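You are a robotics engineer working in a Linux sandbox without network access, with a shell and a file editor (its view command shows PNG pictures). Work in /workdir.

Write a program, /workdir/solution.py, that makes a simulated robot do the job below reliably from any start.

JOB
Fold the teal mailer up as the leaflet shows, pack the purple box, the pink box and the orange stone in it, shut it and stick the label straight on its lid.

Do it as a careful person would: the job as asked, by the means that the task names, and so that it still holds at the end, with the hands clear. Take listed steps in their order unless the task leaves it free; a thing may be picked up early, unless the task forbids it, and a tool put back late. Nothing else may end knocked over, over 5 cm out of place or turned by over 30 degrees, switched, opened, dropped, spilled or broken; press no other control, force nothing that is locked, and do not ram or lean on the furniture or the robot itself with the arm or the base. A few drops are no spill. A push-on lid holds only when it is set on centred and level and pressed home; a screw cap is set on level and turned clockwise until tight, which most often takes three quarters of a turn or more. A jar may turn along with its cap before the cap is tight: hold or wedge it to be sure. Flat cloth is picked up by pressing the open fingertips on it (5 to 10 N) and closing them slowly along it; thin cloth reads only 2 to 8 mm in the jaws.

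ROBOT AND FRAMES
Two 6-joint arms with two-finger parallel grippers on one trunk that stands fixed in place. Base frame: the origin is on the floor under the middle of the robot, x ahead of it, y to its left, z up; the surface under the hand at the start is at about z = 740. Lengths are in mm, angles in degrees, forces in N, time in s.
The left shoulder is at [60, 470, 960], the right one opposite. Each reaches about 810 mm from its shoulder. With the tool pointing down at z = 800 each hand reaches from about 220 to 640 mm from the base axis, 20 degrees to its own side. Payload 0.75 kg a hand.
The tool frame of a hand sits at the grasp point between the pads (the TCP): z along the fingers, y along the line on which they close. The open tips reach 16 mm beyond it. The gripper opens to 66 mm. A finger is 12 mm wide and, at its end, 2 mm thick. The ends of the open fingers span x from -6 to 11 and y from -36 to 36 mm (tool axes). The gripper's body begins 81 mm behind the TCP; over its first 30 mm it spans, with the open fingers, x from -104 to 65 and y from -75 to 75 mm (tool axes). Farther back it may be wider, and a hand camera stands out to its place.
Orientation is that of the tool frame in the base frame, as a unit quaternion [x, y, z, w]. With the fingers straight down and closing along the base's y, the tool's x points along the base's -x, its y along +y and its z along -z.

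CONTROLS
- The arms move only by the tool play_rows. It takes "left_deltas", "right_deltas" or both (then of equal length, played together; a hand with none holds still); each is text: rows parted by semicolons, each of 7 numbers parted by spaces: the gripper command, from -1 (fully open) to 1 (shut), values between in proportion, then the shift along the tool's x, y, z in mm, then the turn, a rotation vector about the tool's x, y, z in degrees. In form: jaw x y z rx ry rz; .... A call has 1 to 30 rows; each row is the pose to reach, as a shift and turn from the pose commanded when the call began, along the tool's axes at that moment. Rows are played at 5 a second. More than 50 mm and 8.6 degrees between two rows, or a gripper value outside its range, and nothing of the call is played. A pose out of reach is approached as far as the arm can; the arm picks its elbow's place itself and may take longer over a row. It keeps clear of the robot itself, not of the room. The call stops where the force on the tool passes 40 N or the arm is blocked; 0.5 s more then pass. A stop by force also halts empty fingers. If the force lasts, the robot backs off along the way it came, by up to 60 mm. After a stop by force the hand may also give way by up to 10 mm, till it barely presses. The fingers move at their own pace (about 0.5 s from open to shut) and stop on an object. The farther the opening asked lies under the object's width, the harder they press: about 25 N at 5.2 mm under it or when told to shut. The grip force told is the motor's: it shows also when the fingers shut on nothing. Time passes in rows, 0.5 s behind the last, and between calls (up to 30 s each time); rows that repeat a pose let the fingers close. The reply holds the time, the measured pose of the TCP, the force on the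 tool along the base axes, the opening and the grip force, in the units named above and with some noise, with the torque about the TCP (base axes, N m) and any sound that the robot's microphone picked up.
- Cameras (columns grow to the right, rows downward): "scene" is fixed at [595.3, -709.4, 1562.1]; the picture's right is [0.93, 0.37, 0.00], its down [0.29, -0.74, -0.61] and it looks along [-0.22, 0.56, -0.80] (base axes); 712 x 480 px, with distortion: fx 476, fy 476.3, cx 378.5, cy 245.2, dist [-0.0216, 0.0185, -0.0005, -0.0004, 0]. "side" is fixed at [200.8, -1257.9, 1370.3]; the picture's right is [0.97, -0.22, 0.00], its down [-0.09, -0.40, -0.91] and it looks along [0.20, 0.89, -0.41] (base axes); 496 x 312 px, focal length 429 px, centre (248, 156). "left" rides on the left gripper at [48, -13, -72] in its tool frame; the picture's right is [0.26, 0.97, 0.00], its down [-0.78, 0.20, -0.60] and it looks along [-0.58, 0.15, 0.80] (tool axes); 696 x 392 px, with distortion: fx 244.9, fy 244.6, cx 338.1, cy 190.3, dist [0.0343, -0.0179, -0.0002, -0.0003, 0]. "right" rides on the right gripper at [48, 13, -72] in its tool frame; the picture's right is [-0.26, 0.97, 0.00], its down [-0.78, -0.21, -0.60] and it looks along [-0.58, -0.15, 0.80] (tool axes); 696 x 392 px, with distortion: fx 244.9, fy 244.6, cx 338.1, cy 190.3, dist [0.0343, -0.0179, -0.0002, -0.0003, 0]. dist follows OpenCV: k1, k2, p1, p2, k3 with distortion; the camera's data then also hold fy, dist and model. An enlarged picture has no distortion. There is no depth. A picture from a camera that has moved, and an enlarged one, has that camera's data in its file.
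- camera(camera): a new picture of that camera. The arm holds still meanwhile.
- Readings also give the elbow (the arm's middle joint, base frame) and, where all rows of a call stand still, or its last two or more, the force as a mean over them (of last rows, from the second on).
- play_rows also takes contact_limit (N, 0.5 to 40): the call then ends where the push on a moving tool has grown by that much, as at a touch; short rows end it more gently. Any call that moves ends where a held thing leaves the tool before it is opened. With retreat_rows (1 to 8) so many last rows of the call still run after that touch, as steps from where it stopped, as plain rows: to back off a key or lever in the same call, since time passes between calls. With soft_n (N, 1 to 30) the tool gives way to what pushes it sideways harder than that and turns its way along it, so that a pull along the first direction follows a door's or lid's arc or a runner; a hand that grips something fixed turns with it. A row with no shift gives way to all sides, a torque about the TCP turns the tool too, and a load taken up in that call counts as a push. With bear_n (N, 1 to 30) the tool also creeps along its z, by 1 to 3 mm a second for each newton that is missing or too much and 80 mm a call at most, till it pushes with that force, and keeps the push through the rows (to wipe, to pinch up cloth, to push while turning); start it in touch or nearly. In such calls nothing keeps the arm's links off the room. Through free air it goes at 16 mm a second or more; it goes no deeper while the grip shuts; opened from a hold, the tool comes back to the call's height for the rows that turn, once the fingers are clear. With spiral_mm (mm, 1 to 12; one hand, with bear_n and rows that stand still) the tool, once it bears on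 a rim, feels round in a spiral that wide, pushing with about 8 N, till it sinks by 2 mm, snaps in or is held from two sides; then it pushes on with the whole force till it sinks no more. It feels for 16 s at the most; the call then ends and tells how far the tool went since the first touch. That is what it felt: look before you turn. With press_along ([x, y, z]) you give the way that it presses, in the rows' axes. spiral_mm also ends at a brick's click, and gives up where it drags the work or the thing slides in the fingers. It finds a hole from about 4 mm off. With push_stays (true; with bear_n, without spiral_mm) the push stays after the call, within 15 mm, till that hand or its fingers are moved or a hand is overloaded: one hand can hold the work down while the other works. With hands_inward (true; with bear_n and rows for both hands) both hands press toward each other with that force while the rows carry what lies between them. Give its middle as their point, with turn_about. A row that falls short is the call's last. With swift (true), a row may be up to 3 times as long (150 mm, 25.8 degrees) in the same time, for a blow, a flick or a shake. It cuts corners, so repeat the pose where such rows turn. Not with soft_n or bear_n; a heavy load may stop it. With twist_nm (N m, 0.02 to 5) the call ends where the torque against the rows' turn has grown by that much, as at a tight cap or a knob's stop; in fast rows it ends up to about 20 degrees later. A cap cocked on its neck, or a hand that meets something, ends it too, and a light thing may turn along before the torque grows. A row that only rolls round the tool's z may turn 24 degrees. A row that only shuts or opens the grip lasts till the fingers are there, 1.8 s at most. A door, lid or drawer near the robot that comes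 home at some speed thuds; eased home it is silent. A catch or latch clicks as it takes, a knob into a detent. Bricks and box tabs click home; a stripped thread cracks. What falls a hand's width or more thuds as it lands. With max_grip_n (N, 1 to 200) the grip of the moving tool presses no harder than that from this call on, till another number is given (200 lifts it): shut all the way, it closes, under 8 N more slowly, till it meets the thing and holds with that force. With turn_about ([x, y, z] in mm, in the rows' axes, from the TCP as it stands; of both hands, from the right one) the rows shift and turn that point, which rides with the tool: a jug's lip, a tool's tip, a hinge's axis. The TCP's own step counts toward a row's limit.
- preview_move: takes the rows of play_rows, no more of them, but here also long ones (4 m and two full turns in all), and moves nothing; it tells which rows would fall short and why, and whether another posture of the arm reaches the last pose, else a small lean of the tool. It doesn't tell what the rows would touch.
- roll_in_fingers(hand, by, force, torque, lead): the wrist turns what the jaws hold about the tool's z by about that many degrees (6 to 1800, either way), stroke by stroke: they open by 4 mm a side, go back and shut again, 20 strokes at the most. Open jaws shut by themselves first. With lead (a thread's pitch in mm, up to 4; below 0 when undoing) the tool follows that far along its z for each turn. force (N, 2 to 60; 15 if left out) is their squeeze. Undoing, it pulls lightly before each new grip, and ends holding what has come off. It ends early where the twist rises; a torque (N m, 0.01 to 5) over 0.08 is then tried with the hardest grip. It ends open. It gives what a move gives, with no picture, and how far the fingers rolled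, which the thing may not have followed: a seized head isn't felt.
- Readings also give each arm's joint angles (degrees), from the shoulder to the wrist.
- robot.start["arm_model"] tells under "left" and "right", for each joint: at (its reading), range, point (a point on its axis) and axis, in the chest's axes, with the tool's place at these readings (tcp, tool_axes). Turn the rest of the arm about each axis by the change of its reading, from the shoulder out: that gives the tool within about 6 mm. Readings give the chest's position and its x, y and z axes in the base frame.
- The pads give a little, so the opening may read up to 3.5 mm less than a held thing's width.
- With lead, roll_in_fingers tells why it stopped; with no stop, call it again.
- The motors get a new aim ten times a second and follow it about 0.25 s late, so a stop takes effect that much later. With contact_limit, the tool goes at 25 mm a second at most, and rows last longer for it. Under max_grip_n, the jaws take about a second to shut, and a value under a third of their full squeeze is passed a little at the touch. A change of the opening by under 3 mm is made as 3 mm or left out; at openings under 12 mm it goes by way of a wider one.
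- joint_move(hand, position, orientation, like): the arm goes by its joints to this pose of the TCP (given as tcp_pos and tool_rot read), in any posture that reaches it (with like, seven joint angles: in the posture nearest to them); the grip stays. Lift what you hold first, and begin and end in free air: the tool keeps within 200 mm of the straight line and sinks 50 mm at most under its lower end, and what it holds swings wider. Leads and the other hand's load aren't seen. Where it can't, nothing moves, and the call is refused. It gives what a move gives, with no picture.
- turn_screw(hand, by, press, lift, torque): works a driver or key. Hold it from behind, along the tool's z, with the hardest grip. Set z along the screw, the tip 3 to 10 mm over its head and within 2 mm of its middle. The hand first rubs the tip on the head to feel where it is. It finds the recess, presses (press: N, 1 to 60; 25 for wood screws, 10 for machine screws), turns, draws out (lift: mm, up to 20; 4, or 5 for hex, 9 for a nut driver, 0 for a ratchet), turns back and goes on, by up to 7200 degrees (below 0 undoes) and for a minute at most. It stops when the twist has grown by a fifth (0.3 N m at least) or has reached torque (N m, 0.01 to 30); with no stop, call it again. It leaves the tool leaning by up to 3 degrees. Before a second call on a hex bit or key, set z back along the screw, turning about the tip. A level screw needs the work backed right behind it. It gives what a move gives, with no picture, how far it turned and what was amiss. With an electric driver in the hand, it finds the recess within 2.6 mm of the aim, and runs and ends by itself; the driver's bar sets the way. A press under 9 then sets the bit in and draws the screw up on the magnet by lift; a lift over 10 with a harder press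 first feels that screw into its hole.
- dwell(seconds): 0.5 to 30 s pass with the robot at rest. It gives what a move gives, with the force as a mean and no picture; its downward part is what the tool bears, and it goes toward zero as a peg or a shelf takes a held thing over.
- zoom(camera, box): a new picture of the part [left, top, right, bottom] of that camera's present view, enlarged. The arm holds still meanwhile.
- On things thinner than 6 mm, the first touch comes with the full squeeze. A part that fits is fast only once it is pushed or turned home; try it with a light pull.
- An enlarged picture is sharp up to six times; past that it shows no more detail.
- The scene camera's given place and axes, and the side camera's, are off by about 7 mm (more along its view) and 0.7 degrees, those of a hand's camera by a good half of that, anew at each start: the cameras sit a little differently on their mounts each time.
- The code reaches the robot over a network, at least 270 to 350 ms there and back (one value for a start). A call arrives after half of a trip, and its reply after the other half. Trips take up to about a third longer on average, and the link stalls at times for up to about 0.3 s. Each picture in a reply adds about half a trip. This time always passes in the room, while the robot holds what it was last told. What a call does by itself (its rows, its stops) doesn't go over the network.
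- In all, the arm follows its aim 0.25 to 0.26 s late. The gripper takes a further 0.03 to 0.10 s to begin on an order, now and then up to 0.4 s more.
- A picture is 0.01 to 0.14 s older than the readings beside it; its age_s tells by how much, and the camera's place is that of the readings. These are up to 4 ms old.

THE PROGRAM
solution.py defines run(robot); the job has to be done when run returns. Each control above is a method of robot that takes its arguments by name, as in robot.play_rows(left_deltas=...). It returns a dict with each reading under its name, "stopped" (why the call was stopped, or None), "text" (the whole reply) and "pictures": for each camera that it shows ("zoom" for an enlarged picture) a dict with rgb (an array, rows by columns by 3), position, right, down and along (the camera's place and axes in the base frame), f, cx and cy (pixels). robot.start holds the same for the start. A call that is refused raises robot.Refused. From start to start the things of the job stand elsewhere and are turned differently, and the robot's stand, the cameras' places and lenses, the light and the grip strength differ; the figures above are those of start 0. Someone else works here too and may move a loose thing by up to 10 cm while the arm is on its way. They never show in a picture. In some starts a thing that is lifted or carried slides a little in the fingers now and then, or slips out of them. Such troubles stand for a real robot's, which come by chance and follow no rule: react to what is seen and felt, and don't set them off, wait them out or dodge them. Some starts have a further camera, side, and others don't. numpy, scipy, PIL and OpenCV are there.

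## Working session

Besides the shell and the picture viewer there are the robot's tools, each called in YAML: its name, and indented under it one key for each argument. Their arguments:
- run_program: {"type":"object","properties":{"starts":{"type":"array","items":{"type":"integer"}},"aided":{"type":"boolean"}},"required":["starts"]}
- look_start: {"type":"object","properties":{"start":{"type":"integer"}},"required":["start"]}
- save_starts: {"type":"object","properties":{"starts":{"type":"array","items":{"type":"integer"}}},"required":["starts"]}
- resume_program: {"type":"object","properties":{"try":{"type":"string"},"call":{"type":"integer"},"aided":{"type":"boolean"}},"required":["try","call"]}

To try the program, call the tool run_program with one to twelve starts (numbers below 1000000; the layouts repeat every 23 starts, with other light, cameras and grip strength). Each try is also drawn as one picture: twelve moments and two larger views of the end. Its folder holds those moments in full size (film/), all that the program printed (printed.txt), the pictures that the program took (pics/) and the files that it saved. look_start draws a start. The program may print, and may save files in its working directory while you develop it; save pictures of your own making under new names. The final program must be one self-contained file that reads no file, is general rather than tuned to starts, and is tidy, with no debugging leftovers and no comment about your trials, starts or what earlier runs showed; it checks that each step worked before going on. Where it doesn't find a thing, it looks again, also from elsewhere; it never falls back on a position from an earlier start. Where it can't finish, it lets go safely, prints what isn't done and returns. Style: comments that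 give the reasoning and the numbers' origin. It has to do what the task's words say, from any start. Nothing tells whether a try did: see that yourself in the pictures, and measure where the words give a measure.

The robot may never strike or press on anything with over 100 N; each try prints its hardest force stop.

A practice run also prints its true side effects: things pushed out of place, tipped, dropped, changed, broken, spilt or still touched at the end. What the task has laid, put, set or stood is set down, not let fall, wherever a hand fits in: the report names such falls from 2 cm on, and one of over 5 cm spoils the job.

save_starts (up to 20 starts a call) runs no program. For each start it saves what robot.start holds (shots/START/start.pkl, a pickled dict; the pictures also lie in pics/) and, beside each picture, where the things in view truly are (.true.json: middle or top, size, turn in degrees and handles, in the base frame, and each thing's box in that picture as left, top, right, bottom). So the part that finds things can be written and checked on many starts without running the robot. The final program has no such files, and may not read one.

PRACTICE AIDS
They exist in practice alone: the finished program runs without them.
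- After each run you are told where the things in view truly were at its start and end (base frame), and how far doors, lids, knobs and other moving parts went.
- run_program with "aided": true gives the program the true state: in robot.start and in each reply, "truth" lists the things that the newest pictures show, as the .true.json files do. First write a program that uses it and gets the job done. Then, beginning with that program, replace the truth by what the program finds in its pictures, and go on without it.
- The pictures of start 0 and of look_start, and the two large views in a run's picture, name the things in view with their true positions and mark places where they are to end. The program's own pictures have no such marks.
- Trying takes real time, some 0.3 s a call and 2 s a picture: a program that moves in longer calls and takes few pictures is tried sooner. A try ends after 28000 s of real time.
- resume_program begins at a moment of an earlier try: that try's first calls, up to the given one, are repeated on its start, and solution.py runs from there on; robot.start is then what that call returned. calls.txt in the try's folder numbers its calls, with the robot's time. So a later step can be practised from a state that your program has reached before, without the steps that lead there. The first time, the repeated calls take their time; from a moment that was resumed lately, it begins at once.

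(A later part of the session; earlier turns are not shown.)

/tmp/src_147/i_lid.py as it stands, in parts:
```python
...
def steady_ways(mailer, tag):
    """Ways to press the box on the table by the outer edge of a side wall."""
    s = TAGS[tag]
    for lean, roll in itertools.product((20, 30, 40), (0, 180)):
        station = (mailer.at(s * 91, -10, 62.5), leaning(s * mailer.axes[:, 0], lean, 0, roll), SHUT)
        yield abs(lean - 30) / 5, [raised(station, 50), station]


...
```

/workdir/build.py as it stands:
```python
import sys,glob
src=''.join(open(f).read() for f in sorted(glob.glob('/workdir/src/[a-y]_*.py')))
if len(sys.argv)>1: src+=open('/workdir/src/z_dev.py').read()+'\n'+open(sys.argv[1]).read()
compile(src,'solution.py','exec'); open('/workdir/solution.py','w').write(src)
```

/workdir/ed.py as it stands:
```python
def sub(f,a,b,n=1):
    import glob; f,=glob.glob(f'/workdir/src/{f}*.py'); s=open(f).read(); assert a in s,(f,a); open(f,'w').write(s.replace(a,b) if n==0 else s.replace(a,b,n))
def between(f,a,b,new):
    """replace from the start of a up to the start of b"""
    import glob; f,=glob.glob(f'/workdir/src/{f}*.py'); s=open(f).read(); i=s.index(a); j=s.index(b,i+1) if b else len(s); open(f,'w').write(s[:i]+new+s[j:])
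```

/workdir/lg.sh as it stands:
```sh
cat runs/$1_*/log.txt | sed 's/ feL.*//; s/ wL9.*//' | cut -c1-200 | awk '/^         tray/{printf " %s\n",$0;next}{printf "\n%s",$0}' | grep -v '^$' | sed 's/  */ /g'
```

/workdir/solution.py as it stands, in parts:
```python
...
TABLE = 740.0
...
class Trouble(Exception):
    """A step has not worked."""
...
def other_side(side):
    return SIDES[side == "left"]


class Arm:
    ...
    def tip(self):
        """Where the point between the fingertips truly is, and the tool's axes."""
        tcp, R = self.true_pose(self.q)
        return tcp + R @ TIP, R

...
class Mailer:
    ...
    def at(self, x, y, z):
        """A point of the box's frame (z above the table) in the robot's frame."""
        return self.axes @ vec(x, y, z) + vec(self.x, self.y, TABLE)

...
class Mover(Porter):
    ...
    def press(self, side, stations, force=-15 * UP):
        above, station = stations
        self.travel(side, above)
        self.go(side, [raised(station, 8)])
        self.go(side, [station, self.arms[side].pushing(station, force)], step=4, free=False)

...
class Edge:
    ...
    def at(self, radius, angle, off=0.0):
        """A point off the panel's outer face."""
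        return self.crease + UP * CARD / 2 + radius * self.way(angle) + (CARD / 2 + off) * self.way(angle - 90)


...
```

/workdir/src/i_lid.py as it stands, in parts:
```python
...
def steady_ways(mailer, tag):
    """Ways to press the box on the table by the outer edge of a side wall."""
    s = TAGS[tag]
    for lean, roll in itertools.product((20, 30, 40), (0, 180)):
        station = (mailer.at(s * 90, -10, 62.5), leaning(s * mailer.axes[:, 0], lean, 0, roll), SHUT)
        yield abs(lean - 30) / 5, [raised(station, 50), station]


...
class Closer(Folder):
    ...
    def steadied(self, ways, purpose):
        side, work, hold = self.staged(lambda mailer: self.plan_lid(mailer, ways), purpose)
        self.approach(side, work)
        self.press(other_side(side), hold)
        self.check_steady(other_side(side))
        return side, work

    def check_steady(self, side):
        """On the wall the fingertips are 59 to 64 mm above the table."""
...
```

```bash
cd /workdir && cp src/i_lid.py /tmp/i_lid_experiments.py && cp /tmp/i_lid_158.py src/i_lid.py && python3 build.py && cmp solution.py cand_158.py && echo reproduces && PYTHONPATH=. python3 - <<'E'
from ed import *
sub('i_','station = (mailer.at(s * 91, -10, 62.5)','station = (mailer.at(s * 90, -10, 62.5)')
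sub('i_','''        self.press(other_side(side), hold)
        return side, work
''','''        self.press(other_side(side), hold)
        if self.arms[other_side(side)].tip()[0][2] < TABLE + 55:       # the wall is 62 mm high, and the reading good to a few mm
            raise Trouble(f"the {other_side(side)} hand has slipped off the wall")
        return side, work
''')
E
python3 build.py && diff solution.py cand_158.py; cp solution.py cand_169.py; sed -n 150,210p src/z_dev.py; sed -n 440,485p runs/160_start120/calls.txt | cut -c1-150
```

```text
reproduces
2376c2376
<         station = (mailer.at(s * 90, -10, 62.5), leaning(s * mailer.axes[:, 0], lean, 0, roll), SHUT)
---
>         station = (mailer.at(s * 91, -10, 62.5), leaning(s * mailer.axes[:, 0], lean, 0, roll), SHUT)
2485,2486d2484
<         if self.arms[other_side(side)].tip()[0][2] < TABLE + 55:       # the wall is 62 mm high, and the reading good to a few mm
<             raise Trouble(f"the {other_side(side)} hand has slipped off the wall")
    e=sys.exc_info()[1]
    if e:
        log('  TROUBLE',J.n,e,[f.name for f in traceback.extract_tb(e.__traceback__) if f.name not in ('_','<lambda>','attempt')]); snap(J,'trouble'); J.troubles=getattr(J,'troubles',0)+1
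        if J.troubles>=MOST: raise Enough
    old(J)
class Enough(Exception): pass
MOST=99
def dev(robot,start=None,until=99,most=99,watch='',trace=''):
    """start: 'NNN_startN/K' resumes at step K"""
    global JOB,MOST; MOST=most; WATCH.update(watch.split()); TRACE.update(trace.split())
    first=int(start.split('/')[1]) if start else 0
    J=JOB=restore(robot,start.replace('/','/ck_')+'.pkl') if start else Job(robot); J.n=getattr(J,'n',0); J.troubles=0
    if start and 'DRY' not in globals():
        for s,a in J.arms.items(): a.take(robot.start)
    try:
        for k,step in list(enumerate(J.steps()))[first:until]:
            save(J,k); log(f'STEP {k} @{J.n} {step[0]} t={J.reply.get("t",0):.0f} cpu={time.process_time():.0f}')
            if not J.attempt(*step): log('GAVE UP'); return J
        save(J,k+1); log(f'END {k+1} @{J.n}'); J.withdraw()
    except Enough: pass
    except Exception as e: log('CRASH Error',repr(e),[f'{f.name}:{f.lineno}' for f in traceback.extract_tb(e.__traceback__)][-7:],traceback.extract_tb(e.__traceback__)[-1].line)
    return J
@hook(Folder,'brace')
def _(old,J,side,*a): old(J,side,*a); J.holder=side; save(J,'r'); log(f'BRACED @{J.n} {side}')
@hook(Folder,'bend_back')
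def _(old,J): old(J); save(J,'b'); log(f'BENT @{J.n}')
def pick(robot,*paths):
    """the checkpoint that matches robot.start"""
    global JOB
    def miss(p):
        J=restore(robot,p); return sum(np.linalg.norm(a.tcp-robot.start[s+'_tcp_pos']) for s,a in J.arms.items())
    import glob
    paths=[q[len('/workdir/runs/'):] for p in paths for q in glob.glob('/workdir/runs/'+p)]
    p=min(paths,key=miss); log('picked',p,round(miss(p),1)); J=JOB=restore(robot,p); J.path=p
    for s,a in J.arms.items(): a.take(robot.start)
    return J
def rejoin(robot,path):
    """a checkpoint from an earlier moment, with the arms as they stand now (in free air)"""
    global JOB
    J=JOB=restore(robot,path)
    for s,a in J.arms.items():
        a.take(robot.start); a.q_aim,a.q_command=a.q.copy(),a.q+a.lead(a.q,np.zeros(6)); a.command=a.chain(a.q_command)[:2]; a.jaw=jaw_for(a.opening); J.anchor(s)
    return J
def told(J):
    snap(J,'t'); T=J.truth; log(*[f"{SHORT[k]}{T[v]['now']:.0f}" for k,v in TN.items() if v in T and T[v]['n']==J.n and abs(T[v].get('now',0))>3])
@hook(Porter,'slid')
def _(old,J,side,name,thing,take):
    r=old(J,side,name,thing,take); t=getattr(J,'truth',{}).get(name); tip,R=J.arms[side].tip()
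    log('   ',J.n,'slid',name,round(r@take[1].T@thing.axes[:,0],1),'slant',round(np.degrees(np.arccos(-R[2,2]))),'o',J.arms[side].opening); return r
@hook(Closer,'well_packed')
def _(old,J,name):
    T=getattr(J,'truth',{}); t,m=T.get(name),T.get('teal mailer')
    if t and m: log('   ',J.n,'lies',name,'true',Mailer(*m['centre'][:2],m['yaw']).local(t['centre']).round(),'seen',J.mailer.local(J.things[name].middle).round())
    return old(J,name)
@hook(None,'find_fallen')
def _(old,views,name,near,m):
    th=old(views,name,near,m); t=getattr(JOB,'truth',{}).get(name); dump(JOB,'fallen',views=views,name=name,near=near,mailer=m)
    log('   ',JOB.n,'fallen',name,m.local(th.middle).round(),'long',(m.axes.T@th.axes[:,0]*100).round(),'up',(m.axes.T@th.axes[:,2]*100).round(),'err',t and (th.middle-t['centre']).round()); return th
440 1262.4 s camera
441 1267.8 s play_rows
442 1273.9 s play_rows
443 1278.5 s play_rows
444 1280.7 s play_rows
445 1281.8 s play_rows
446 1283.6 s play_rows
447 1284.8 s play_rows
448 1286.5 s play_rows
449 1291.0 s play_rows
450 1294.4 s play_rows
451 1297.0 s play_rows
452 1304.0 s play_rows
453 1305.2 s play_rows
454 1305.5 s camera
455 1310.4 s play_rows
456 1310.8 s camera
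457 1316.2 s play_rows
458 1321.2 s play_rows
459 1325.5 s play_rows
460 1326.8 s play_rows
461 1329.5 s play_rows
462 1331.1 s play_rows
463 1332.7 s play_rows
464 1334.6 s play_rows
465 1340.3 s play_rows
466 1343.0 s play_rows
467 1345.2 s play_rows
468 1347.0 s play_rows
469 1350.6 s play_rows
470 1350.9 s camera
471 1354.1 s play_rows
472 1354.5 s camera
473 1360.0 s play_rows
474 1364.5 s play_rows
475 1368.8 s play_rows
476 1370.3 s play_rows
477 1372.9 s play_rows
478 1374.4 s play_rows
479 1381.4 s play_rows
480 1382.8 s play_rows
481 1384.9 s play_rows
482 1386.4 s play_rows
483 1388.0 s play_rows
484 1389.5 s play_rows
485 1391.2 s play_rows
```

```bash
cd /workdir && PYTHONPATH=. python3 - <<'E'
from ed import *
sub('i_','''[0][2] < TABLE + 55:       # the wall is 62 mm high, and the reading good to a few mm''','''[0][2] < TABLE + 50:       # the wall is 62 mm high, and the reading good to a few mm''')
E
python3 build.py && cp solution.py cand_169.py; for r in 161 162 163; do echo == $r; ls runs/${r}_start120 | head -30 | tr '\n' ' '; head -3 runs/${r}_start120/calls.txt; sh lg.sh $r | head -30 | cut -c1-200; done
```

```text
== 161
calls.txt ck_0.pkl ck_1.pkl ck_10.pkl ck_11.pkl ck_12.pkl ck_13.pkl ck_14.pkl ck_15.pkl ck_16.pkl ck_17.pkl ck_18.pkl ck_19.pkl ck_2.pkl ck_20.pkl ck_3.pkl ck_4.pkl ck_5.pkl ck_6.pkl ck_7.pkl ck_8.pkl ck_9.pkl ck_b.pkl ck_r.pkl film film.png log.txt pics plays.pkl printed.txt 1 0.9 s joint_move
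2 2.0 s joint_move
3 4.9 s play_rows
STEP 0 @0 finding the things t=0 cpu=1
 22 stock (405,10,12) e(11.0,11.0,0.0) [ 146. -542. 800. 354.] ['orange stone'] pink[-28. 40.] purp[11. 2.] labe[-21. 27.] leaf[ 732. -359.]
 52 stock (399,-4,13) e(5.5,-3.0,0.8) [ 198. -592. 800. 352.] [] oran[ 7. -4.] pink[ 8. -5.] purp[ 6. -0.] labe[ 7. -6.] leaf[ 668. -368.]
STEP 1 @52 folding up a first ear t=139 cpu=19
 64 loc (405,-6,15) d6 e(7.3,-4.3,0.2) 515:0.98 beR17/17
 64 plan fold the back ear R 13l
 81 loc (406,-5,15) d1 e(7.3,-4.3,0.1) 520:0.98 520:0.98 beR92/90
STEP 2 @81 folding the back ear L t=0 cpu=22
 81 carry (406,-5,15) -> (380,30,-90)
 84 rec purple box 3 (array([ 6.3, -2.3, 0. ]), np.float64(0.0))
 84 shift purple box [343. 311.] -> [259. -45.]
 86 rec purple box 3 (array([ 8.3, -0.3, 0. ]), np.float64(0.0))
 101 rec purple box 4 (array([ 5.3, -3.2, 0. ]), np.float64(0.5))
 101 shift purple box [261. -43.] -> [ 308. -537.]
 103 rec purple box 1 (array([ 4. , -3.8, 0. ]), np.float64(0.5))
 119 hold left [89. 80. 34.] 1.8
 125 loc (396,106,-63) d6 e(6.7,-4.7,0.2) 556:0.93 
 131 hold left [91. 80. 34.] 1.8
 137 loc (385,41,-84) d7 e(6.0,-4.4,-0.3) 547:0.94 
 143 hold right [91. 80. 34.] 1.8
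 149 loc (382,30,-90) d2 e(6.8,-4.3,0.4) 551:0.96 
 149 plan fold the back ear L infl 6l
 171 loc (383,27,-90) d3 e(6.0,-3.8,0.5) 548:0.94 beL89/89
STEP 3 @171 folding the back ear R t=0 cpu=55
STEP 4 @171 folding the front t=0 cpu=55
 171 carry (383,27,-90) -> (430,30,-90)
 177 hold left [-91. 82. 34.] 1.8
 183 loc (429,30,-90) d1 e(6.6,-3.9,-0.3) 571:0.92 
 183 plan fold the front infl 34r
 208 loc (429,32,-91) d2 e(5.0,-3.9,0.5) 679:0.90 680:0.91 fr71/70
== 162
calls.txt film film.png log.txt pics printed.txt s solution.py 1 0.9 s joint_move
2 2.0 s joint_move
3 4.9 s play_rows
fr90 li72 fl60
tray[-2. 26. 1.]-7.7 (381,-4,-90)
 498 now l A [-35.3 -30.5 74.7] B [-36.3 -0.2 92.2] lag [ 96.9 77.5 -106.2] F [1. 1. 4.] o 35.0 None
 498 now r A [100.8 -4.5 36.9] B [100.8 -4.5 36.9] lag [ -30.3 87.8 -152.8] F [ 1. -0. 1.] o 0.0 None
{'teal mailer': ([407.0, -2.0, 741.0], None), 'pink box': ([406.0, -43.0, 767.0], None), 'orange stone': ([412.0, 22.0, 768.0], None), 'lid': ([410.0, -3.0, 814.0], 72.2), 'front wall': ([355.0, 5.0, 
== 163
calls.txt ck_h.pkl film film.png log.txt pics plays.pkl printed.txt s solution.py v 1 0.9 s joint_move
2 2.0 s joint_move
3 4.9 s play_rows
 489 loc (415,-7,-98) d0 e(7.0,-5.5,-0.4) 573:0.81 577:0.81 li43/40 fl50/47
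li40 fl47
 491 plan shut the lid 38r
 510 loc (415,-7,-98) d1 e(6.9,-4.5,-0.2) 487:0.73 497:0.74 li53/52 fl88/41 tL90/95 iL90/85
old: the lid has not stayed shut
 518 loc (415,-7,-98) d1 e(7.2,-5.2,-0.3) 503:0.74 522:0.76 fl63/41 tL90/95 iL90/85
li52 fl41
HALF 519
 519 plan shut the lid 44r
 525 shut2 r A [ 30.2 -67.2 114.3] B [ 30.6 -4.4 132.8] lag [0.1 1.2 0.5] F [-1. 1. 2.] o 65.5 0.3 tray[-4. -8. 1.]0.3 fr90 li55 fl44
 527 shut4 r A [ 29.4 -66.3 108.7] B [ 29.3 -3.1 127.2] lag [-1. -2.6 0.7] F [ 5. -3. 2.] o 65.8 0.1 tray[-4. -8. 1.]0.3 fr90 li58 fl47
 529 shut4 r A [ 28.3 -61.4 107. ] B [ 27.9 1.7 125.6] lag [-2.3 -5.3 0.1] F [ 5. -4. 0.] o 65.8 0.3 tray[-4. -8. 1.]0.3 fr90 li59 fl49
 531 shut4 r A [ 26.6 -54.3 106.3] B [ 26. 9. 125.] lag [-4.1 -6.6 1.4] F [ 6. -4. 1.] o 66.0 0.4 tray[-4. -8. 1.]0.3 fr90 li62 fl51
 533 shut4 r A [ 25.4 -49.2 107. ] B [ 24.7 14.1 125.6] lag [-5.3 -9.7 1.9] F [ 6. -6. 1.] o 66.0 0.6 tray[-4. -8. 1.]0.3 fr90 li63 fl51
 535 shut4 r A [ 28.1 -36.5 102.9] B [ 28.2 2.6 112.3] lag [-2.2 -0.5 2.4] F [ 3. -3. 2.] o 40.2 0.0 tray[-4. -8. 1.]0.3 fr90 li67 fl47
 537 shut4 r A [ 29.3 -31.3 97.6] B [ 29.3 0.6 109.4] lag [-1. 0. 1.5] F [-6. 4. -1.] o 34.0 0.1 tray[-4. -8. 1.]0.3 fr90 li68 fl47
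 539 shut4 r A [ 29.3 -34.8 85.5] B [ 29.3 -4.6 101.2] lag [-1.1 0.8 1.1] F [-1. 1. 4.] o 34.0 0.0 tray[-4. -8. 1.]0.3 fr90 li76 fl47
 541 shut4 r A [ 29.6 -37.6 76.3] B [29.6 -8.1 93.2] lag [-0.7 2.5 1.7] F [-2. 1. 3.] o 34.0 0.1 tray[-4. -8. 1.]0.3 fr90 li82 fl47
 543 shut4 r A [ 31. -41.7 73.6] B [ 31. -10.5 86.4] lag [0.7 3.5 2.6] F [ 4. -1. 1.] o 33.8 0.0 tray[-4. -8. 1.]0.3 fr90 li83 fl47
 545 shut4 r A [ 29.9 -57.4 66.7] B [ 29.9 -14. 76. ] lag [-0.4 1.5 1.5] F [ 5. -3. 1.] o 44.4 0.1 tray[-4. -8. 1.]0.3 fr90 li85 fl44
 547 shut4 r A [ 29. -64.6 60.1] B [ 28.9 -16.7 66.9] lag [-1.4 0.9 3.4] F [ 8. -4. 4.] o 48.3 0.0 tray[-4. -8. 1.]0.3 fr90 li86 fl44
 549 shut5 r A [ 29.8 -64.7 59.1] B [ 29.6 -16.4 66.3] lag [-7.3 3.9 14.3] F [-1. 1. 17.] o 48.8 0.9 tray[-4. -8. 1.]0.3 fr90 li86 fl38
 551 shut6 r A [ 31.1 -65.9 127. ] B [ 31.3 -18. 133.6] lag [ 0.9 -0.4 0.2] F [-0. 1. -3.] o 48.3 0.2 tray[-4. -8. 1.]0.3 fr90 li53 fl40
 557 loc (416,-6,-98) d1 e(7.8,-4.3,0.1) 491:0.75 495:0.76 fl88/40 tL90/95 iL90/85
new: the lid has not stayed shut
```

run_program:
  starts: [131,132,133,134,135,136,137,138,139,140,141,142]

```text
start 131: the program ran to its end; ended at 1569 s after 571 calls; force stops 0; side effects: none; picture: runs/169_start131/film.png
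truly, at the start (base frame, mm): teal mailer middle [411.0, 126.0, 741.0], turned -68.0 degrees; purple box middle [503.0, 396.0, 748.0], turned -157.0 degrees; teal mailer inside top [415.0, 128.0, 743.0], turned -68.0 degrees; pink box middle [421.0, -117.0, 748.0], turned -25.0 degrees; orange stone middle [579.0, -118.0, 749.0], turned 106.0 degrees; label middle [515.0, -282.0, 815.0], turned -84.0 degrees; teal mailer left outer wall middle [364.0, 239.0, 741.0], turned to -0.0 degrees (shut 90.0, open 0.0); teal mailer left wall top middle [352.0, 269.0, 741.0], turned to 0.0 degrees (shut 90.0, open 0.0); teal mailer left front ear middle [294.0, 200.0, 741.0], turned to -0.0 degrees (shut 90.0, open 0.0); teal mailer left inner wall middle [340.0, 299.0, 741.0], turned to 0.0 degrees (shut 90.0, open 0.0); teal mailer left back ear middle [442.0, 261.0, 741.0], turned to 0.0 degrees (shut 90.0, open 0.0); teal mailer front wall middle [336.0, 95.0, 741.0], turned to -0.0 degrees (shut 90.0, open 0.0); teal mailer back wall middle [486.0, 157.0, 741.0], turned to -0.0 degrees (shut 90.0, open 0.0); teal mailer right front ear middle [380.0, -9.0, 741.0], turned to -0.0 degrees (shut 90.0, open 0.0); teal mailer left lid wing middle [521.0, 283.0, 741.0], turned to 0.0 degrees (shut 90.0, open 0.0); teal mailer lid middle [560.0, 187.0, 741.0], turned to -0.0 degrees (shut 90.0, open 0.0)
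truly, at the end (base frame, mm): teal mailer middle [383.0, 23.0, 741.0], turned -90.0 degrees; purple box middle [392.0, 19.0, 751.0], turned 90.0 degrees; teal mailer inside top [387.0, 23.0, 743.0], turned -90.0 degrees; pink box middle [387.0, -11.0, 767.0], turned -1.0 degrees; label middle [381.0, 5.0, 799.0], turned -92.0 degrees; teal mailer left wall top middle [382.0, 113.0, 800.0], turned to 89.6 degrees (shut 90.0, open 0.0); label feeder middle [552.0, -278.0, 777.0], turned -84.0 degrees; teal mailer left front ear middle [352.0, 113.0, 769.0], turned to 89.4 degrees (shut 90.0, open 0.0); teal mailer left outer wall middle [382.0, 117.0, 771.0], turned to 89.5 degrees (shut 90.0, open 0.0); teal mailer left inner wall middle [382.0, 110.0, 771.0], turned to 89.7 degrees (shut 90.0, open 0.0); teal mailer left lid wing middle [383.0, 106.0, 776.0], turned to 88.9 degrees (shut 90.0, open 0.0); teal mailer left back ear middle [411.0, 114.0, 769.0], turned to 89.5 degrees (shut 90.0, open 0.0); teal mailer right wall top middle [384.0, -67.0, 799.0], turned to 94.1 degrees (shut 90.0, open 0.0); teal mailer right front ear middle [354.0, -67.0, 769.0], turned to 89.5 degrees (shut 90.0, open 0.0); teal mailer right outer wall middle [384.0, -70.0, 771.0], turned to 89.5 degrees (shut 90.0, open 0.0); teal mailer right inner wall middle [384.0, -63.0, 771.0], turned to 85.3 degrees (shut 90.0, open 0.0)
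truly, parts that move: teal mailer left outer wall turns from 90 (shut) to 0 (open) degrees: -0 at the start, -0 to 90.4 on the way, 89.5 at the end; teal mailer left wall top turns from 90 (shut) to 0 (open) degrees: 0 at the start, 0 to 99.1 on the way, 89.6 at the end; teal mailer left front ear turns from 90 (shut) to 0 (open) degrees: -0 at the start, -0 to 168.8 on the way, 89.4 at the end; teal mailer left inner wall turns from 90 (shut) to 0 (open) degrees: 0 at the start, 0 to 108.7 on the way, 89.7 at the end; teal mailer left back ear turns from 90 (shut) to 0 (open) degrees: 0 at the start, 0 to 170.3 on the way, 89.5 at the end; teal mailer front wall turns from 90 (shut) to 0 (open) degrees: -0 at the start, -0 to 132.9 on the way, 89.3 at the end; teal mailer back wall turns from 90 (shut) to 0 (open) degrees: -0 at the start, -0.2 to 92.6 on the way, 91.1 at the end; teal mailer right front ear turns from 90 (shut) to 0 (open) degrees: -0 at the start, -0 to 170.1 on the way, 89.5 at the end
The mailer is folded, packed, shut and labelled.

start 132: the program ran to its end; ended at 1671 s after 580 calls; force stops 0; side effects: none; picture: runs/169_start132/film.png
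truly, at the start (base frame, mm): teal mailer middle [343.0, 92.0, 741.0], turned -67.0 degrees; purple box middle [541.0, 377.0, 748.0], turned -80.0 degrees; teal mailer inside top [347.0, 94.0, 743.0], turned -67.0 degrees; pink box middle [330.0, -287.0, 748.0], turned 38.0 degrees; orange stone middle [330.0, -158.0, 749.0], turned 5.0 degrees; label middle [493.0, -103.0, 815.0], turned -88.0 degrees; teal mailer left outer wall middle [297.0, 205.0, 741.0], turned to -0.0 degrees (shut 90.0, open 0.0); teal mailer right front ear middle [313.0, -43.0, 741.0], turned to -0.0 degrees (shut 90.0, open 0.0); teal mailer right inner wall middle [415.0, -80.0, 741.0], turned to 0.0 degrees (shut 90.0, open 0.0); teal mailer front wall middle [268.0, 61.0, 741.0], turned to -0.0 degrees (shut 90.0, open 0.0); teal mailer back wall middle [419.0, 123.0, 741.0], turned to -0.0 degrees (shut 90.0, open 0.0); teal mailer left back ear middle [374.0, 227.0, 741.0], turned to 0.0 degrees (shut 90.0, open 0.0); teal mailer left front ear middle [226.0, 166.0, 741.0], turned to -0.0 degrees (shut 90.0, open 0.0); teal mailer left wall top middle [284.0, 235.0, 741.0], turned to 0.0 degrees (shut 90.0, open 0.0); teal mailer right wall top middle [403.0, -51.0, 741.0], turned to 0.0 degrees (shut 90.0, open 0.0); teal mailer right outer wall middle [390.0, -21.0, 741.0], turned to -0.0 degrees (shut 90.0, open 0.0)
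truly, at the end (base frame, mm): teal mailer middle [366.0, 3.0, 741.0], turned -88.0 degrees; purple box middle [374.0, 1.0, 751.0], turned -88.0 degrees; teal mailer inside top [370.0, 3.0, 743.0], turned -88.0 degrees; pink box middle [374.0, -35.0, 767.0], turned -178.0 degrees; orange stone middle [372.0, 31.0, 768.0], turned 92.0 degrees; label middle [365.0, -17.0, 799.0], turned -87.0 degrees; teal mailer right wall top middle [369.0, -87.0, 800.0], turned to 89.9 degrees (shut 90.0, open 0.0); teal mailer left wall top middle [363.0, 93.0, 800.0], turned to 87.4 degrees (shut 90.0, open 0.0); teal mailer right front ear middle [339.0, -88.0, 769.0], turned to 89.4 degrees (shut 90.0, open 0.0); teal mailer right outer wall middle [369.0, -91.0, 771.0], turned to 89.5 degrees (shut 90.0, open 0.0); teal mailer left outer wall middle [363.0, 96.0, 771.0], turned to 89.5 degrees (shut 90.0, open 0.0); teal mailer left front ear middle [333.0, 92.0, 769.0], turned to 89.4 degrees (shut 90.0, open 0.0); teal mailer right inner wall middle [369.0, -83.0, 771.0], turned to 89.4 degrees (shut 90.0, open 0.0); teal mailer right lid wing middle [370.0, -79.0, 776.0], turned to 88.9 degrees (shut 90.0, open 0.0); teal mailer left inner wall middle [363.0, 89.0, 771.0], turned to 91.9 degrees (shut 90.0, open 0.0); teal mailer left lid wing middle [364.0, 85.0, 776.0], turned to 90.9 degrees (shut 90.0, open 0.0)
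truly, parts that move: teal mailer left outer wall turns from 90 (shut) to 0 (open) degrees: -0 at the start, -0.2 to 90.4 on the way, 89.5 at the end; teal mailer right front ear turns from 90 (shut) to 0 (open) degrees: -0 at the start, -0 to 168.7 on the way, 89.4 at the end; teal mailer right inner wall turns from 90 (shut) to 0 (open) degrees: 0 at the start, 0 to 110.2 on the way, 89.4 at the end; teal mailer front wall turns from 90 (shut) to 0 (open) degrees: -0 at the start, -0 to 119 on the way, 89.3 at the end; teal mailer back wall turns from 90 (shut) to 0 (open) degrees: -0 at the start, -0.1 to 92.6 on the way, 91.1 at the end; teal mailer left back ear turns from 90 (shut) to 0 (open) degrees: 0 at the start, 0 to 172 on the way, 89.5 at the end; teal mailer left front ear turns from 90 (shut) to 0 (open) degrees: -0 at the start, -0 to 169.5 on the way, 89.4 at the end; teal mailer left wall top turns from 90 (shut) to 0 (open) degrees: 0 at the start, 0 to 98.9 on the way, 87.4 at the end
The mailer is folded, packed, shut and labelled.

start 133: the program ran to its end; ended at 1528 s after 553 calls; force stops 0; side effects: none; picture: runs/169_start133/film.png
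truly, at the start (base frame, mm): teal mailer middle [358.0, -63.0, 741.0], turned -100.0 degrees; purple box middle [313.0, 223.0, 748.0], turned 40.0 degrees; teal mailer inside top [362.0, -64.0, 743.0], turned -100.0 degrees; pink box middle [338.0, -461.0, 748.0], turned -130.0 degrees; orange stone middle [319.0, -571.0, 749.0], turned -67.0 degrees; label middle [430.0, -477.0, 815.0], turned -97.0 degrees; teal mailer left outer wall middle [379.0, 58.0, 741.0], turned to -0.0 degrees (shut 90.0, open 0.0); teal mailer front wall middle [278.0, -49.0, 741.0], turned to -0.0 degrees (shut 90.0, open 0.0); teal mailer left front ear middle [298.0, 62.0, 741.0], turned to -0.0 degrees (shut 90.0, open 0.0); teal mailer left wall top middle [384.0, 90.0, 741.0], turned to 0.0 degrees (shut 90.0, open 0.0); teal mailer back wall middle [439.0, -76.0, 741.0], turned to -0.0 degrees (shut 90.0, open 0.0); teal mailer left back ear middle [456.0, 35.0, 741.0], turned to 0.0 degrees (shut 90.0, open 0.0); teal mailer left inner wall middle [389.0, 121.0, 741.0], turned to 0.0 degrees (shut 90.0, open 0.0); teal mailer right outer wall middle [338.0, -184.0, 741.0], turned to -0.0 degrees (shut 90.0, open 0.0); teal mailer right front ear middle [261.0, -161.0, 741.0], turned to -0.0 degrees (shut 90.0, open 0.0); teal mailer lid middle [518.0, -90.0, 741.0], turned to -0.0 degrees (shut 90.0, open 0.0)
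truly, at the end (base frame, mm): teal mailer middle [381.0, -3.0, 741.0], turned -89.0 degrees; purple box middle [388.0, -10.0, 751.0], turned -90.0 degrees; teal mailer inside top [385.0, -3.0, 743.0], turned -89.0 degrees; pink box middle [384.0, -40.0, 767.0], turned 0.0 degrees; orange stone middle [389.0, 24.0, 768.0], turned 89.0 degrees; label middle [381.0, -28.0, 799.0], turned -89.0 degrees; label feeder middle [467.0, -481.0, 777.0], turned -97.0 degrees; teal mailer right wall top middle [382.0, -94.0, 799.0], turned to 94.7 degrees (shut 90.0, open 0.0); teal mailer left wall top middle [380.0, 87.0, 799.0], turned to 94.2 degrees (shut 90.0, open 0.0); teal mailer right front ear middle [352.0, -94.0, 769.0], turned to 89.5 degrees (shut 90.0, open 0.0); teal mailer left front ear middle [350.0, 86.0, 769.0], turned to 89.5 degrees (shut 90.0, open 0.0); teal mailer right outer wall middle [382.0, -97.0, 771.0], turned to 89.6 degrees (shut 90.0, open 0.0); teal mailer left outer wall middle [380.0, 90.0, 771.0], turned to 89.5 degrees (shut 90.0, open 0.0); teal mailer right lid wing middle [383.0, -86.0, 776.0], turned to 88.4 degrees (shut 90.0, open 0.0); teal mailer right inner wall middle [382.0, -90.0, 770.0], turned to 85.1 degrees (shut 90.0, open 0.0); teal mailer left inner wall middle [380.0, 83.0, 771.0], turned to 85.1 degrees (shut 90.0, open 0.0)
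truly, parts that move: teal mailer left outer wall turns from 90 (shut) to 0 (open) degrees: -0 at the start, -0 to 90.4 on the way, 89.5 at the end; teal mailer front wall turns from 90 (shut) to 0 (open) degrees: -0 at the start, -0 to 129.9 on the way, 89.3 at the end; teal mailer left front ear turns from 90 (shut) to 0 (open) degrees: -0 at the start, -0 to 172 on the way, 89.5 at the end; teal mailer left wall top turns from 90 (shut) to 0 (open) degrees: 0 at the start, 0 to 98.8 on the way, 94.2 at the end; teal mailer back wall turns from 90 (shut) to 0 (open) degrees: -0 at the start, -0.2 to 91.3 on the way, 91.1 at the end; teal mailer left back ear turns from 90 (shut) to 0 (open) degrees: 0 at the start, 0 to 171.5 on the way, 89.5 at the end; teal mailer left inner wall turns from 90 (shut) to 0 (open) degrees: 0 at the start, 0 to 106.1 on the way, 85.1 at the end; teal mailer right outer wall turns from 90 (shut) to 0 (open) degrees: -0 at the start, -0 to 90.4 on the way, 89.6 at the end
While packing the pink box: the pink box is not in the jaws.
The mailer is folded, packed, shut and labelled.

start 134: the program ran to its end; ended at 1581 s after 547 calls; force stops 0; side effects: none; picture: runs/169_start134/film.png
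truly, at the start (base frame, mm): teal mailer middle [365.0, 91.0, 741.0], turned -89.0 degrees; purple box middle [353.0, 401.0, 748.0], turned 27.0 degrees; teal mailer inside top [369.0, 91.0, 743.0], turned -89.0 degrees; pink box middle [457.0, -286.0, 748.0], turned 51.0 degrees; orange stone middle [309.0, -181.0, 749.0], turned 44.0 degrees; label middle [477.0, -117.0, 815.0], turned -101.0 degrees; teal mailer right inner wall middle [367.0, -96.0, 741.0], turned to 0.0 degrees (shut 90.0, open 0.0); teal mailer left front ear middle [284.0, 203.0, 741.0], turned to -0.0 degrees (shut 90.0, open 0.0); teal mailer front wall middle [284.0, 90.0, 741.0], turned to -0.0 degrees (shut 90.0, open 0.0); teal mailer right wall top middle [367.0, -64.0, 741.0], turned to 0.0 degrees (shut 90.0, open 0.0); teal mailer left outer wall middle [364.0, 213.0, 741.0], turned to -0.0 degrees (shut 90.0, open 0.0); teal mailer right outer wall middle [367.0, -32.0, 741.0], turned to -0.0 degrees (shut 90.0, open 0.0); teal mailer right front ear middle [286.0, -23.0, 741.0], turned to -0.0 degrees (shut 90.0, open 0.0); teal mailer left wall top middle [363.0, 246.0, 741.0], turned to 0.0 degrees (shut 90.0, open 0.0); label feeder middle [514.0, -124.0, 777.0], turned -101.0 degrees; teal mailer left back ear middle [444.0, 205.0, 741.0], turned to 0.0 degrees (shut 90.0, open 0.0)
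truly, at the end (base frame, mm): teal mailer middle [360.0, 31.0, 741.0], turned -88.0 degrees; purple box middle [367.0, 27.0, 751.0], turned -88.0 degrees; teal mailer inside top [364.0, 31.0, 743.0], turned -88.0 degrees; pink box middle [368.0, -6.0, 767.0], turned 1.0 degrees; orange stone middle [366.0, 59.0, 768.0], turned -89.0 degrees; label middle [360.0, 11.0, 799.0], turned -88.0 degrees; teal mailer left wall top middle [357.0, 121.0, 800.0], turned to 89.2 degrees (shut 90.0, open 0.0); teal mailer left outer wall middle [357.0, 124.0, 771.0], turned to 89.5 degrees (shut 90.0, open 0.0); teal mailer left front ear middle [327.0, 120.0, 769.0], turned to 89.4 degrees (shut 90.0, open 0.0); teal mailer left inner wall middle [357.0, 117.0, 771.0], turned to 90.1 degrees (shut 90.0, open 0.0); teal mailer left lid wing middle [358.0, 113.0, 776.0], turned to 90.4 degrees (shut 90.0, open 0.0); teal mailer left back ear middle [386.0, 122.0, 769.0], turned to 89.5 degrees (shut 90.0, open 0.0); teal mailer right wall top middle [363.0, -59.0, 799.0], turned to 93.2 degrees (shut 90.0, open 0.0); label feeder middle [508.0, -127.0, 777.0], turned -99.0 degrees; teal mailer right front ear middle [333.0, -60.0, 769.0], turned to 89.5 degrees (shut 90.0, open 0.0); teal mailer right outer wall middle [363.0, -63.0, 771.0], turned to 89.5 degrees (shut 90.0, open 0.0)
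truly, parts that move: teal mailer right inner wall turns from 90 (shut) to 0 (open) degrees: 0 at the start, 0 to 110 on the way, 86.1 at the end; teal mailer left front ear turns from 90 (shut) to 0 (open) degrees: -0 at the start, -0 to 172 on the way, 89.4 at the end; teal mailer front wall turns from 90 (shut) to 0 (open) degrees: -0 at the start, -0 to 131.7 on the way, 89.3 at the end; teal mailer right wall top turns from 90 (shut) to 0 (open) degrees: 0 at the start, 0 to 98.1 on the way, 93.2 at the end; teal mailer left outer wall turns from 90 (shut) to 0 (open) degrees: -0 at the start, -0 to 90.4 on the way, 89.5 at the end; teal mailer right outer wall turns from 90 (shut) to 0 (open) degrees: -0 at the start, -2.3 to 90.4 on the way, 89.5 at the end; teal mailer right front ear turns from 90 (shut) to 0 (open) degrees: -0 at the start, -0 to 168.1 on the way, 89.5 at the end; teal mailer left wall top turns from 90 (shut) to 0 (open) degrees: 0 at the start, -1.8 to 98.6 on the way, 89.2 at the end
The mailer is folded, packed, shut and labelled.

start 135: the program ran to its end; ended at 1729 s after 614 calls; force stops 0; side effects: none; picture: runs/169_start135/film.png
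truly, at the start (base frame, mm): teal mailer middle [345.0, 138.0, 741.0], turned 52.0 degrees; purple box middle [347.0, 383.0, 748.0], turned 129.0 degrees; teal mailer inside top [342.0, 141.0, 743.0], turned 52.0 degrees; pink box middle [371.0, -79.0, 748.0], turned -77.0 degrees; orange stone middle [351.0, -309.0, 749.0], turned -117.0 degrees; label middle [443.0, -279.0, 815.0], turned -85.0 degrees; teal mailer left front ear middle [339.0, 0.0, 741.0], turned to -0.0 degrees (shut 90.0, open 0.0); teal mailer left inner wall middle [230.0, -9.0, 741.0], turned to 0.0 degrees (shut 90.0, open 0.0); teal mailer left wall top middle [250.0, 16.0, 741.0], turned to 0.0 degrees (shut 90.0, open 0.0); teal mailer left outer wall middle [270.0, 42.0, 741.0], turned to -0.0 degrees (shut 90.0, open 0.0); teal mailer front wall middle [409.0, 88.0, 741.0], turned to 0.0 degrees (shut 90.0, open 0.0); label feeder middle [480.0, -275.0, 777.0], turned -85.0 degrees; teal mailer back wall middle [281.0, 188.0, 741.0], turned to -0.0 degrees (shut 90.0, open 0.0); teal mailer left back ear middle [212.0, 98.0, 741.0], turned to 0.0 degrees (shut 90.0, open 0.0); teal mailer lid middle [218.0, 237.0, 741.0], turned to -0.0 degrees (shut 90.0, open 0.0); teal mailer right back ear middle [351.0, 277.0, 741.0], turned to 0.0 degrees (shut 90.0, open 0.0)
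truly, at the end (base frame, mm): teal mailer middle [378.0, 4.0, 741.0], turned -90.0 degrees; purple box middle [386.0, 0.0, 751.0], turned 91.0 degrees; teal mailer inside top [382.0, 4.0, 743.0], turned -90.0 degrees; pink box middle [387.0, -36.0, 767.0], turned 1.0 degrees; orange stone middle [385.0, 31.0, 768.0], turned -89.0 degrees; label middle [375.0, -17.0, 799.0], turned -92.0 degrees; label feeder middle [475.0, -277.0, 777.0], turned -85.0 degrees; teal mailer left wall top middle [378.0, 94.0, 800.0], turned to 86.6 degrees (shut 90.0, open 0.0); teal mailer right wall top middle [379.0, -87.0, 800.0], turned to 89.2 degrees (shut 90.0, open 0.0); teal mailer left front ear middle [348.0, 94.0, 769.0], turned to 89.4 degrees (shut 90.0, open 0.0); teal mailer left outer wall middle [378.0, 97.0, 771.0], turned to 89.5 degrees (shut 90.0, open 0.0); teal mailer right front ear middle [349.0, -87.0, 769.0], turned to 89.4 degrees (shut 90.0, open 0.0); teal mailer left inner wall middle [378.0, 90.0, 771.0], turned to 92.7 degrees (shut 90.0, open 0.0); teal mailer left lid wing middle [379.0, 86.0, 776.0], turned to 89.4 degrees (shut 90.0, open 0.0); teal mailer right outer wall middle [379.0, -90.0, 771.0], turned to 89.5 degrees (shut 90.0, open 0.0); teal mailer left back ear middle [407.0, 94.0, 769.0], turned to 89.5 degrees (shut 90.0, open 0.0)
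truly, parts that move: teal mailer left front ear turns from 90 (shut) to 0 (open) degrees: -0 at the start, -1.3 to 170.4 on the way, 89.4 at the end; teal mailer left inner wall turns from 90 (shut) to 0 (open) degrees: 0 at the start, -1.4 to 109.7 on the way, 92.7 at the end; teal mailer left wall top turns from 90 (shut) to 0 (open) degrees: 0 at the start, -1.5 to 98.8 on the way, 86.6 at the end; teal mailer left outer wall turns from 90 (shut) to 0 (open) degrees: -0 at the start, -0 to 90.4 on the way, 89.5 at the end; teal mailer front wall turns from 90 (shut) to 0 (open) degrees: 0 at the start, 0 to 135.1 on the way, 89.3 at the end; teal mailer back wall turns from 90 (shut) to 0 (open) degrees: -0 at the start, -0.1 to 92.6 on the way, 91.1 at the end; teal mailer left back ear turns from 90 (shut) to 0 (open) degrees: 0 at the start, 0 to 169.9 on the way, 89.5 at the end; teal mailer lid turns from 90 (shut) to 0 (open) degrees: -0 at the start, -2.4 to 91.5 on the way, 91.5 at the end
The mailer is folded, packed, shut and labelled.

start 136: the program ran to its end; ended at 1607 s after 553 calls; force stops 0; side effects: none; picture: runs/169_start136/film.png
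truly, at the start (base frame, mm): teal mailer middle [319.0, -85.0, 741.0], turned -80.0 degrees; purple box middle [374.0, 215.0, 748.0], turned 131.0 degrees; teal mailer inside top [323.0, -84.0, 743.0], turned -80.0 degrees; pink box middle [237.0, -374.0, 748.0], turned 144.0 degrees; orange stone middle [352.0, -450.0, 749.0], turned -17.0 degrees; label middle [455.0, -327.0, 815.0], turned -90.0 degrees; teal mailer left back ear middle [378.0, 40.0, 741.0], turned to 0.0 degrees (shut 90.0, open 0.0); teal mailer left outer wall middle [298.0, 35.0, 741.0], turned to -0.0 degrees (shut 90.0, open 0.0); teal mailer back wall middle [400.0, -71.0, 741.0], turned to -0.0 degrees (shut 90.0, open 0.0); teal mailer left wall top middle [292.0, 67.0, 741.0], turned to 0.0 degrees (shut 90.0, open 0.0); teal mailer left lid wing middle [460.0, 45.0, 741.0], turned to 0.0 degrees (shut 90.0, open 0.0); teal mailer left inner wall middle [286.0, 99.0, 741.0], turned to 0.0 degrees (shut 90.0, open 0.0); teal mailer left front ear middle [220.0, 12.0, 741.0], turned to -0.0 degrees (shut 90.0, open 0.0); teal mailer lid middle [478.0, -57.0, 741.0], turned to -0.0 degrees (shut 90.0, open 0.0); teal mailer front wall middle [239.0, -99.0, 741.0], turned to 0.0 degrees (shut 90.0, open 0.0); label feeder middle [492.0, -327.0, 777.0], turned -90.0 degrees
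truly, at the end (base frame, mm): teal mailer middle [389.0, -3.0, 741.0], turned -89.0 degrees; purple box middle [397.0, -5.0, 751.0], turned 91.0 degrees; teal mailer inside top [393.0, -3.0, 743.0], turned -89.0 degrees; pink box middle [397.0, -39.0, 767.0], turned 1.0 degrees; orange stone middle [395.0, 27.0, 768.0], turned -88.0 degrees; label middle [389.0, -22.0, 799.0], turned -89.0 degrees; label feeder middle [492.0, -327.0, 777.0], turned -90.0 degrees; teal mailer right wall top middle [391.0, -94.0, 799.0], turned to 93.2 degrees (shut 90.0, open 0.0); teal mailer left wall top middle [387.0, 87.0, 800.0], turned to 89.5 degrees (shut 90.0, open 0.0); teal mailer right front ear middle [361.0, -94.0, 769.0], turned to 89.5 degrees (shut 90.0, open 0.0); teal mailer right outer wall middle [391.0, -97.0, 771.0], turned to 89.5 degrees (shut 90.0, open 0.0); teal mailer right inner wall middle [391.0, -90.0, 771.0], turned to 86.1 degrees (shut 90.0, open 0.0); teal mailer right lid wing middle [392.0, -86.0, 776.0], turned to 88.9 degrees (shut 90.0, open 0.0); teal mailer left front ear middle [357.0, 86.0, 769.0], turned to 89.4 degrees (shut 90.0, open 0.0); teal mailer left outer wall middle [386.0, 90.0, 771.0], turned to 89.5 degrees (shut 90.0, open 0.0); teal mailer right back ear middle [420.0, -93.0, 769.0], turned to 89.5 degrees (shut 90.0, open 0.0)
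truly, parts that move: teal mailer left back ear turns from 90 (shut) to 0 (open) degrees: 0 at the start, 0 to 168.5 on the way, 89.5 at the end; teal mailer left outer wall turns from 90 (shut) to 0 (open) degrees: -0 at the start, -0 to 90.4 on the way, 89.5 at the end; teal mailer back wall turns from 90 (shut) to 0 (open) degrees: -0 at the start, -0.1 to 92.6 on the way, 91.1 at the end; teal mailer left wall top turns from 90 (shut) to 0 (open) degrees: 0 at the start, -0.7 to 99 on the way, 89.5 at the end; teal mailer left lid wing turns from 90 (shut) to 0 (open) degrees: 0 at the start, 0 to 167.3 on the way, 88.9 at the end; teal mailer left inner wall turns from 90 (shut) to 0 (open) degrees: 0 at the start, -0.5 to 110.7 on the way, 89.8 at the end; teal mailer left front ear turns from 90 (shut) to 0 (open) degrees: -0 at the start, -2 to 169.7 on the way, 89.4 at the end; teal mailer lid turns from 90 (shut) to 0 (open) degrees: -0 at the start, -1.5 to 91.5 on the way, 91.5 at the end
The mailer is folded, packed, shut and labelled.

start 137: the program ran to its end; ended at 1826 s after 644 calls; force stops 1, the hardest at 40 N; side effects: none; picture: runs/169_start137/film.png
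truly, at the start (base frame, mm): teal mailer middle [352.0, -22.0, 741.0], turned -92.0 degrees; purple box middle [481.0, 242.0, 748.0], turned -166.0 degrees; teal mailer inside top [356.0, -22.0, 743.0], turned -92.0 degrees; pink box middle [259.0, -388.0, 748.0], turned -93.0 degrees; orange stone middle [404.0, -512.0, 749.0], turned -100.0 degrees; label middle [342.0, -363.0, 815.0], turned -90.0 degrees; label feeder middle [379.0, -364.0, 777.0], turned -90.0 degrees; teal mailer back wall middle [434.0, -24.0, 741.0], turned to -0.0 degrees (shut 90.0, open 0.0); teal mailer front wall middle [271.0, -20.0, 741.0], turned to -0.0 degrees (shut 90.0, open 0.0); teal mailer left outer wall middle [355.0, 100.0, 741.0], turned to -0.0 degrees (shut 90.0, open 0.0); teal mailer left back ear middle [435.0, 89.0, 741.0], turned to 0.0 degrees (shut 90.0, open 0.0); teal mailer left front ear middle [275.0, 93.0, 741.0], turned to -0.0 degrees (shut 90.0, open 0.0); teal mailer left wall top middle [356.0, 133.0, 741.0], turned to 0.0 degrees (shut 90.0, open 0.0); teal mailer right outer wall middle [349.0, -145.0, 741.0], turned to -0.0 degrees (shut 90.0, open 0.0); teal mailer left inner wall middle [357.0, 164.0, 741.0], turned to 0.0 degrees (shut 90.0, open 0.0); teal mailer right back ear middle [429.0, -137.0, 741.0], turned to 0.0 degrees (shut 90.0, open 0.0)
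truly, at the end (base frame, mm): teal mailer middle [387.0, 64.0, 741.0], turned -75.0 degrees; purple box middle [396.0, 61.0, 751.0], turned 105.0 degrees; teal mailer inside top [391.0, 65.0, 743.0], turned -75.0 degrees; pink box middle [402.0, 30.0, 767.0], turned 14.0 degrees; orange stone middle [388.0, 93.0, 768.0], turned 104.0 degrees; label middle [392.0, 44.0, 799.0], turned -75.0 degrees; label feeder middle [380.0, -364.0, 777.0], turned -90.0 degrees; teal mailer left wall top middle [365.0, 151.0, 800.0], turned to 88.3 degrees (shut 90.0, open 0.0); teal mailer left outer wall middle [364.0, 155.0, 771.0], turned to 89.5 degrees (shut 90.0, open 0.0); teal mailer left lid wing middle [368.0, 144.0, 776.0], turned to 89.2 degrees (shut 90.0, open 0.0); teal mailer left front ear middle [336.0, 144.0, 769.0], turned to 89.4 degrees (shut 90.0, open 0.0); teal mailer left inner wall middle [366.0, 148.0, 771.0], turned to 91.0 degrees (shut 90.0, open 0.0); teal mailer left back ear middle [393.0, 159.0, 769.0], turned to 89.5 degrees (shut 90.0, open 0.0); mailer leaflet middle [657.0, -337.0, 873.0], turned -91.0 degrees; teal mailer lid middle [388.0, 64.0, 797.0], turned to 91.5 degrees (shut 90.0, open 0.0); teal mailer back wall middle [438.0, 77.0, 771.0], turned to 91.1 degrees (shut 90.0, open 0.0)
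truly, parts that move: teal mailer back wall turns from 90 (shut) to 0 (open) degrees: -0 at the start, -0.2 to 91.2 on the way, 91.1 at the end; teal mailer front wall turns from 90 (shut) to 0 (open) degrees: -0 at the start, -0 to 125.1 on the way, 89.3 at the end; teal mailer left outer wall turns from 90 (shut) to 0 (open) degrees: -0 at the start, -0.8 to 90.4 on the way, 89.5 at the end; teal mailer left back ear turns from 90 (shut) to 0 (open) degrees: 0 at the start, 0 to 167.7 on the way, 89.5 at the end; teal mailer left front ear turns from 90 (shut) to 0 (open) degrees: -0 at the start, -0 to 168.3 on the way, 89.4 at the end; teal mailer left wall top turns from 90 (shut) to 0 (open) degrees: 0 at the start, -0.7 to 98.9 on the way, 88.3 at the end; teal mailer right outer wall turns from 90 (shut) to 0 (open) degrees: -0 at the start, -0 to 90.4 on the way, 89.5 at the end; teal mailer left inner wall turns from 90 (shut) to 0 (open) degrees: 0 at the start, -0.6 to 109.3 on the way, 91 at the end
While folding the front ear L: the right hand has not got hold of the card.
While fetching the goods: the right arm stopped short: stopped in row 14 (right hand): the force on the tool passed its limit at 40 N (the readings are from after the stop); the commanded pose is now the measured one.
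While fetching the goods: the right arm stopped short: out of reach.
While packing the pink box: the pink box does not lie where it should.
The mailer is folded, packed, shut and labelled.

start 138: the program ran to its end; ended at 1522 s after 544 calls; force stops 0; side effects: none; picture: runs/169_start138/film.png
truly, at the start (base frame, mm): teal mailer middle [381.0, 49.0, 741.0], turned -98.0 degrees; purple box middle [580.0, 199.0, 748.0], turned 20.0 degrees; teal mailer inside top [385.0, 48.0, 743.0], turned -98.0 degrees; pink box middle [355.0, -234.0, 748.0], turned 34.0 degrees; orange stone middle [581.0, -182.0, 749.0], turned 150.0 degrees; label middle [453.0, -355.0, 815.0], turned -90.0 degrees; teal mailer right inner wall middle [357.0, -136.0, 741.0], turned to 0.0 degrees (shut 90.0, open 0.0); teal mailer right wall top middle [361.0, -105.0, 741.0], turned to 0.0 degrees (shut 90.0, open 0.0); teal mailer front wall middle [301.0, 59.0, 741.0], turned to -0.0 degrees (shut 90.0, open 0.0); teal mailer right outer wall middle [365.0, -73.0, 741.0], turned to -0.0 degrees (shut 90.0, open 0.0); teal mailer left front ear middle [316.0, 171.0, 741.0], turned to -0.0 degrees (shut 90.0, open 0.0); teal mailer right front ear middle [287.0, -53.0, 741.0], turned to -0.0 degrees (shut 90.0, open 0.0); teal mailer left outer wall middle [397.0, 170.0, 741.0], turned to -0.0 degrees (shut 90.0, open 0.0); teal mailer left wall top middle [401.0, 202.0, 741.0], turned to 0.0 degrees (shut 90.0, open 0.0); teal mailer back wall middle [462.0, 38.0, 741.0], turned to -0.0 degrees (shut 90.0, open 0.0); teal mailer right back ear middle [446.0, -74.0, 741.0], turned to 0.0 degrees (shut 90.0, open 0.0)
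truly, at the end (base frame, mm): teal mailer middle [386.0, 8.0, 741.0], turned -90.0 degrees; purple box middle [394.0, 3.0, 751.0], turned -90.0 degrees; teal mailer inside top [390.0, 8.0, 743.0], turned -90.0 degrees; pink box middle [395.0, -29.0, 767.0], turned 179.0 degrees; label middle [384.0, -12.0, 799.0], turned -90.0 degrees; label feeder middle [491.0, -355.0, 777.0], turned -89.0 degrees; teal mailer left wall top middle [386.0, 98.0, 799.0], turned to 94.7 degrees (shut 90.0, open 0.0); teal mailer right wall top middle [387.0, -82.0, 800.0], turned to 88.5 degrees (shut 90.0, open 0.0); teal mailer left front ear middle [356.0, 98.0, 769.0], turned to 89.5 degrees (shut 90.0, open 0.0); teal mailer left outer wall middle [386.0, 101.0, 771.0], turned to 89.5 degrees (shut 90.0, open 0.0); teal mailer right front ear middle [357.0, -82.0, 769.0], turned to 89.4 degrees (shut 90.0, open 0.0); teal mailer right outer wall middle [387.0, -86.0, 771.0], turned to 89.5 degrees (shut 90.0, open 0.0); teal mailer left lid wing middle [387.0, 90.0, 776.0], turned to 88.9 degrees (shut 90.0, open 0.0); teal mailer left inner wall middle [386.0, 94.0, 770.0], turned to 84.6 degrees (shut 90.0, open 0.0); teal mailer right inner wall middle [387.0, -79.0, 771.0], turned to 90.8 degrees (shut 90.0, open 0.0); teal mailer right lid wing middle [388.0, -75.0, 776.0], turned to 89.1 degrees (shut 90.0, open 0.0)
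truly, parts that move: teal mailer right inner wall turns from 90 (shut) to 0 (open) degrees: 0 at the start, 0 to 110.5 on the way, 90.8 at the end; teal mailer right wall top turns from 90 (shut) to 0 (open) degrees: 0 at the start, 0 to 97.7 on the way, 88.5 at the end; teal mailer front wall turns from 90 (shut) to 0 (open) degrees: -0 at the start, -0 to 131.2 on the way, 89.3 at the end; teal mailer right outer wall turns from 90 (shut) to 0 (open) degrees: -0 at the start, -0 to 90.4 on the way, 89.5 at the end; teal mailer left front ear turns from 90 (shut) to 0 (open) degrees: -0 at the start, -0 to 172 on the way, 89.5 at the end; teal mailer right front ear turns from 90 (shut) to 0 (open) degrees: -0 at the start, -0 to 169.3 on the way, 89.4 at the end; teal mailer left outer wall turns from 90 (shut) to 0 (open) degrees: -0 at the start, -0 to 90.4 on the way, 89.5 at the end; teal mailer left wall top turns from 90 (shut) to 0 (open) degrees: 0 at the start, -0.6 to 98.8 on the way, 94.7 at the end
The mailer is folded, packed, shut and labelled.

start 139: the program ran to its end; ended at 1627 s after 581 calls; force stops 0; side effects: none; picture: runs/169_start139/film.png
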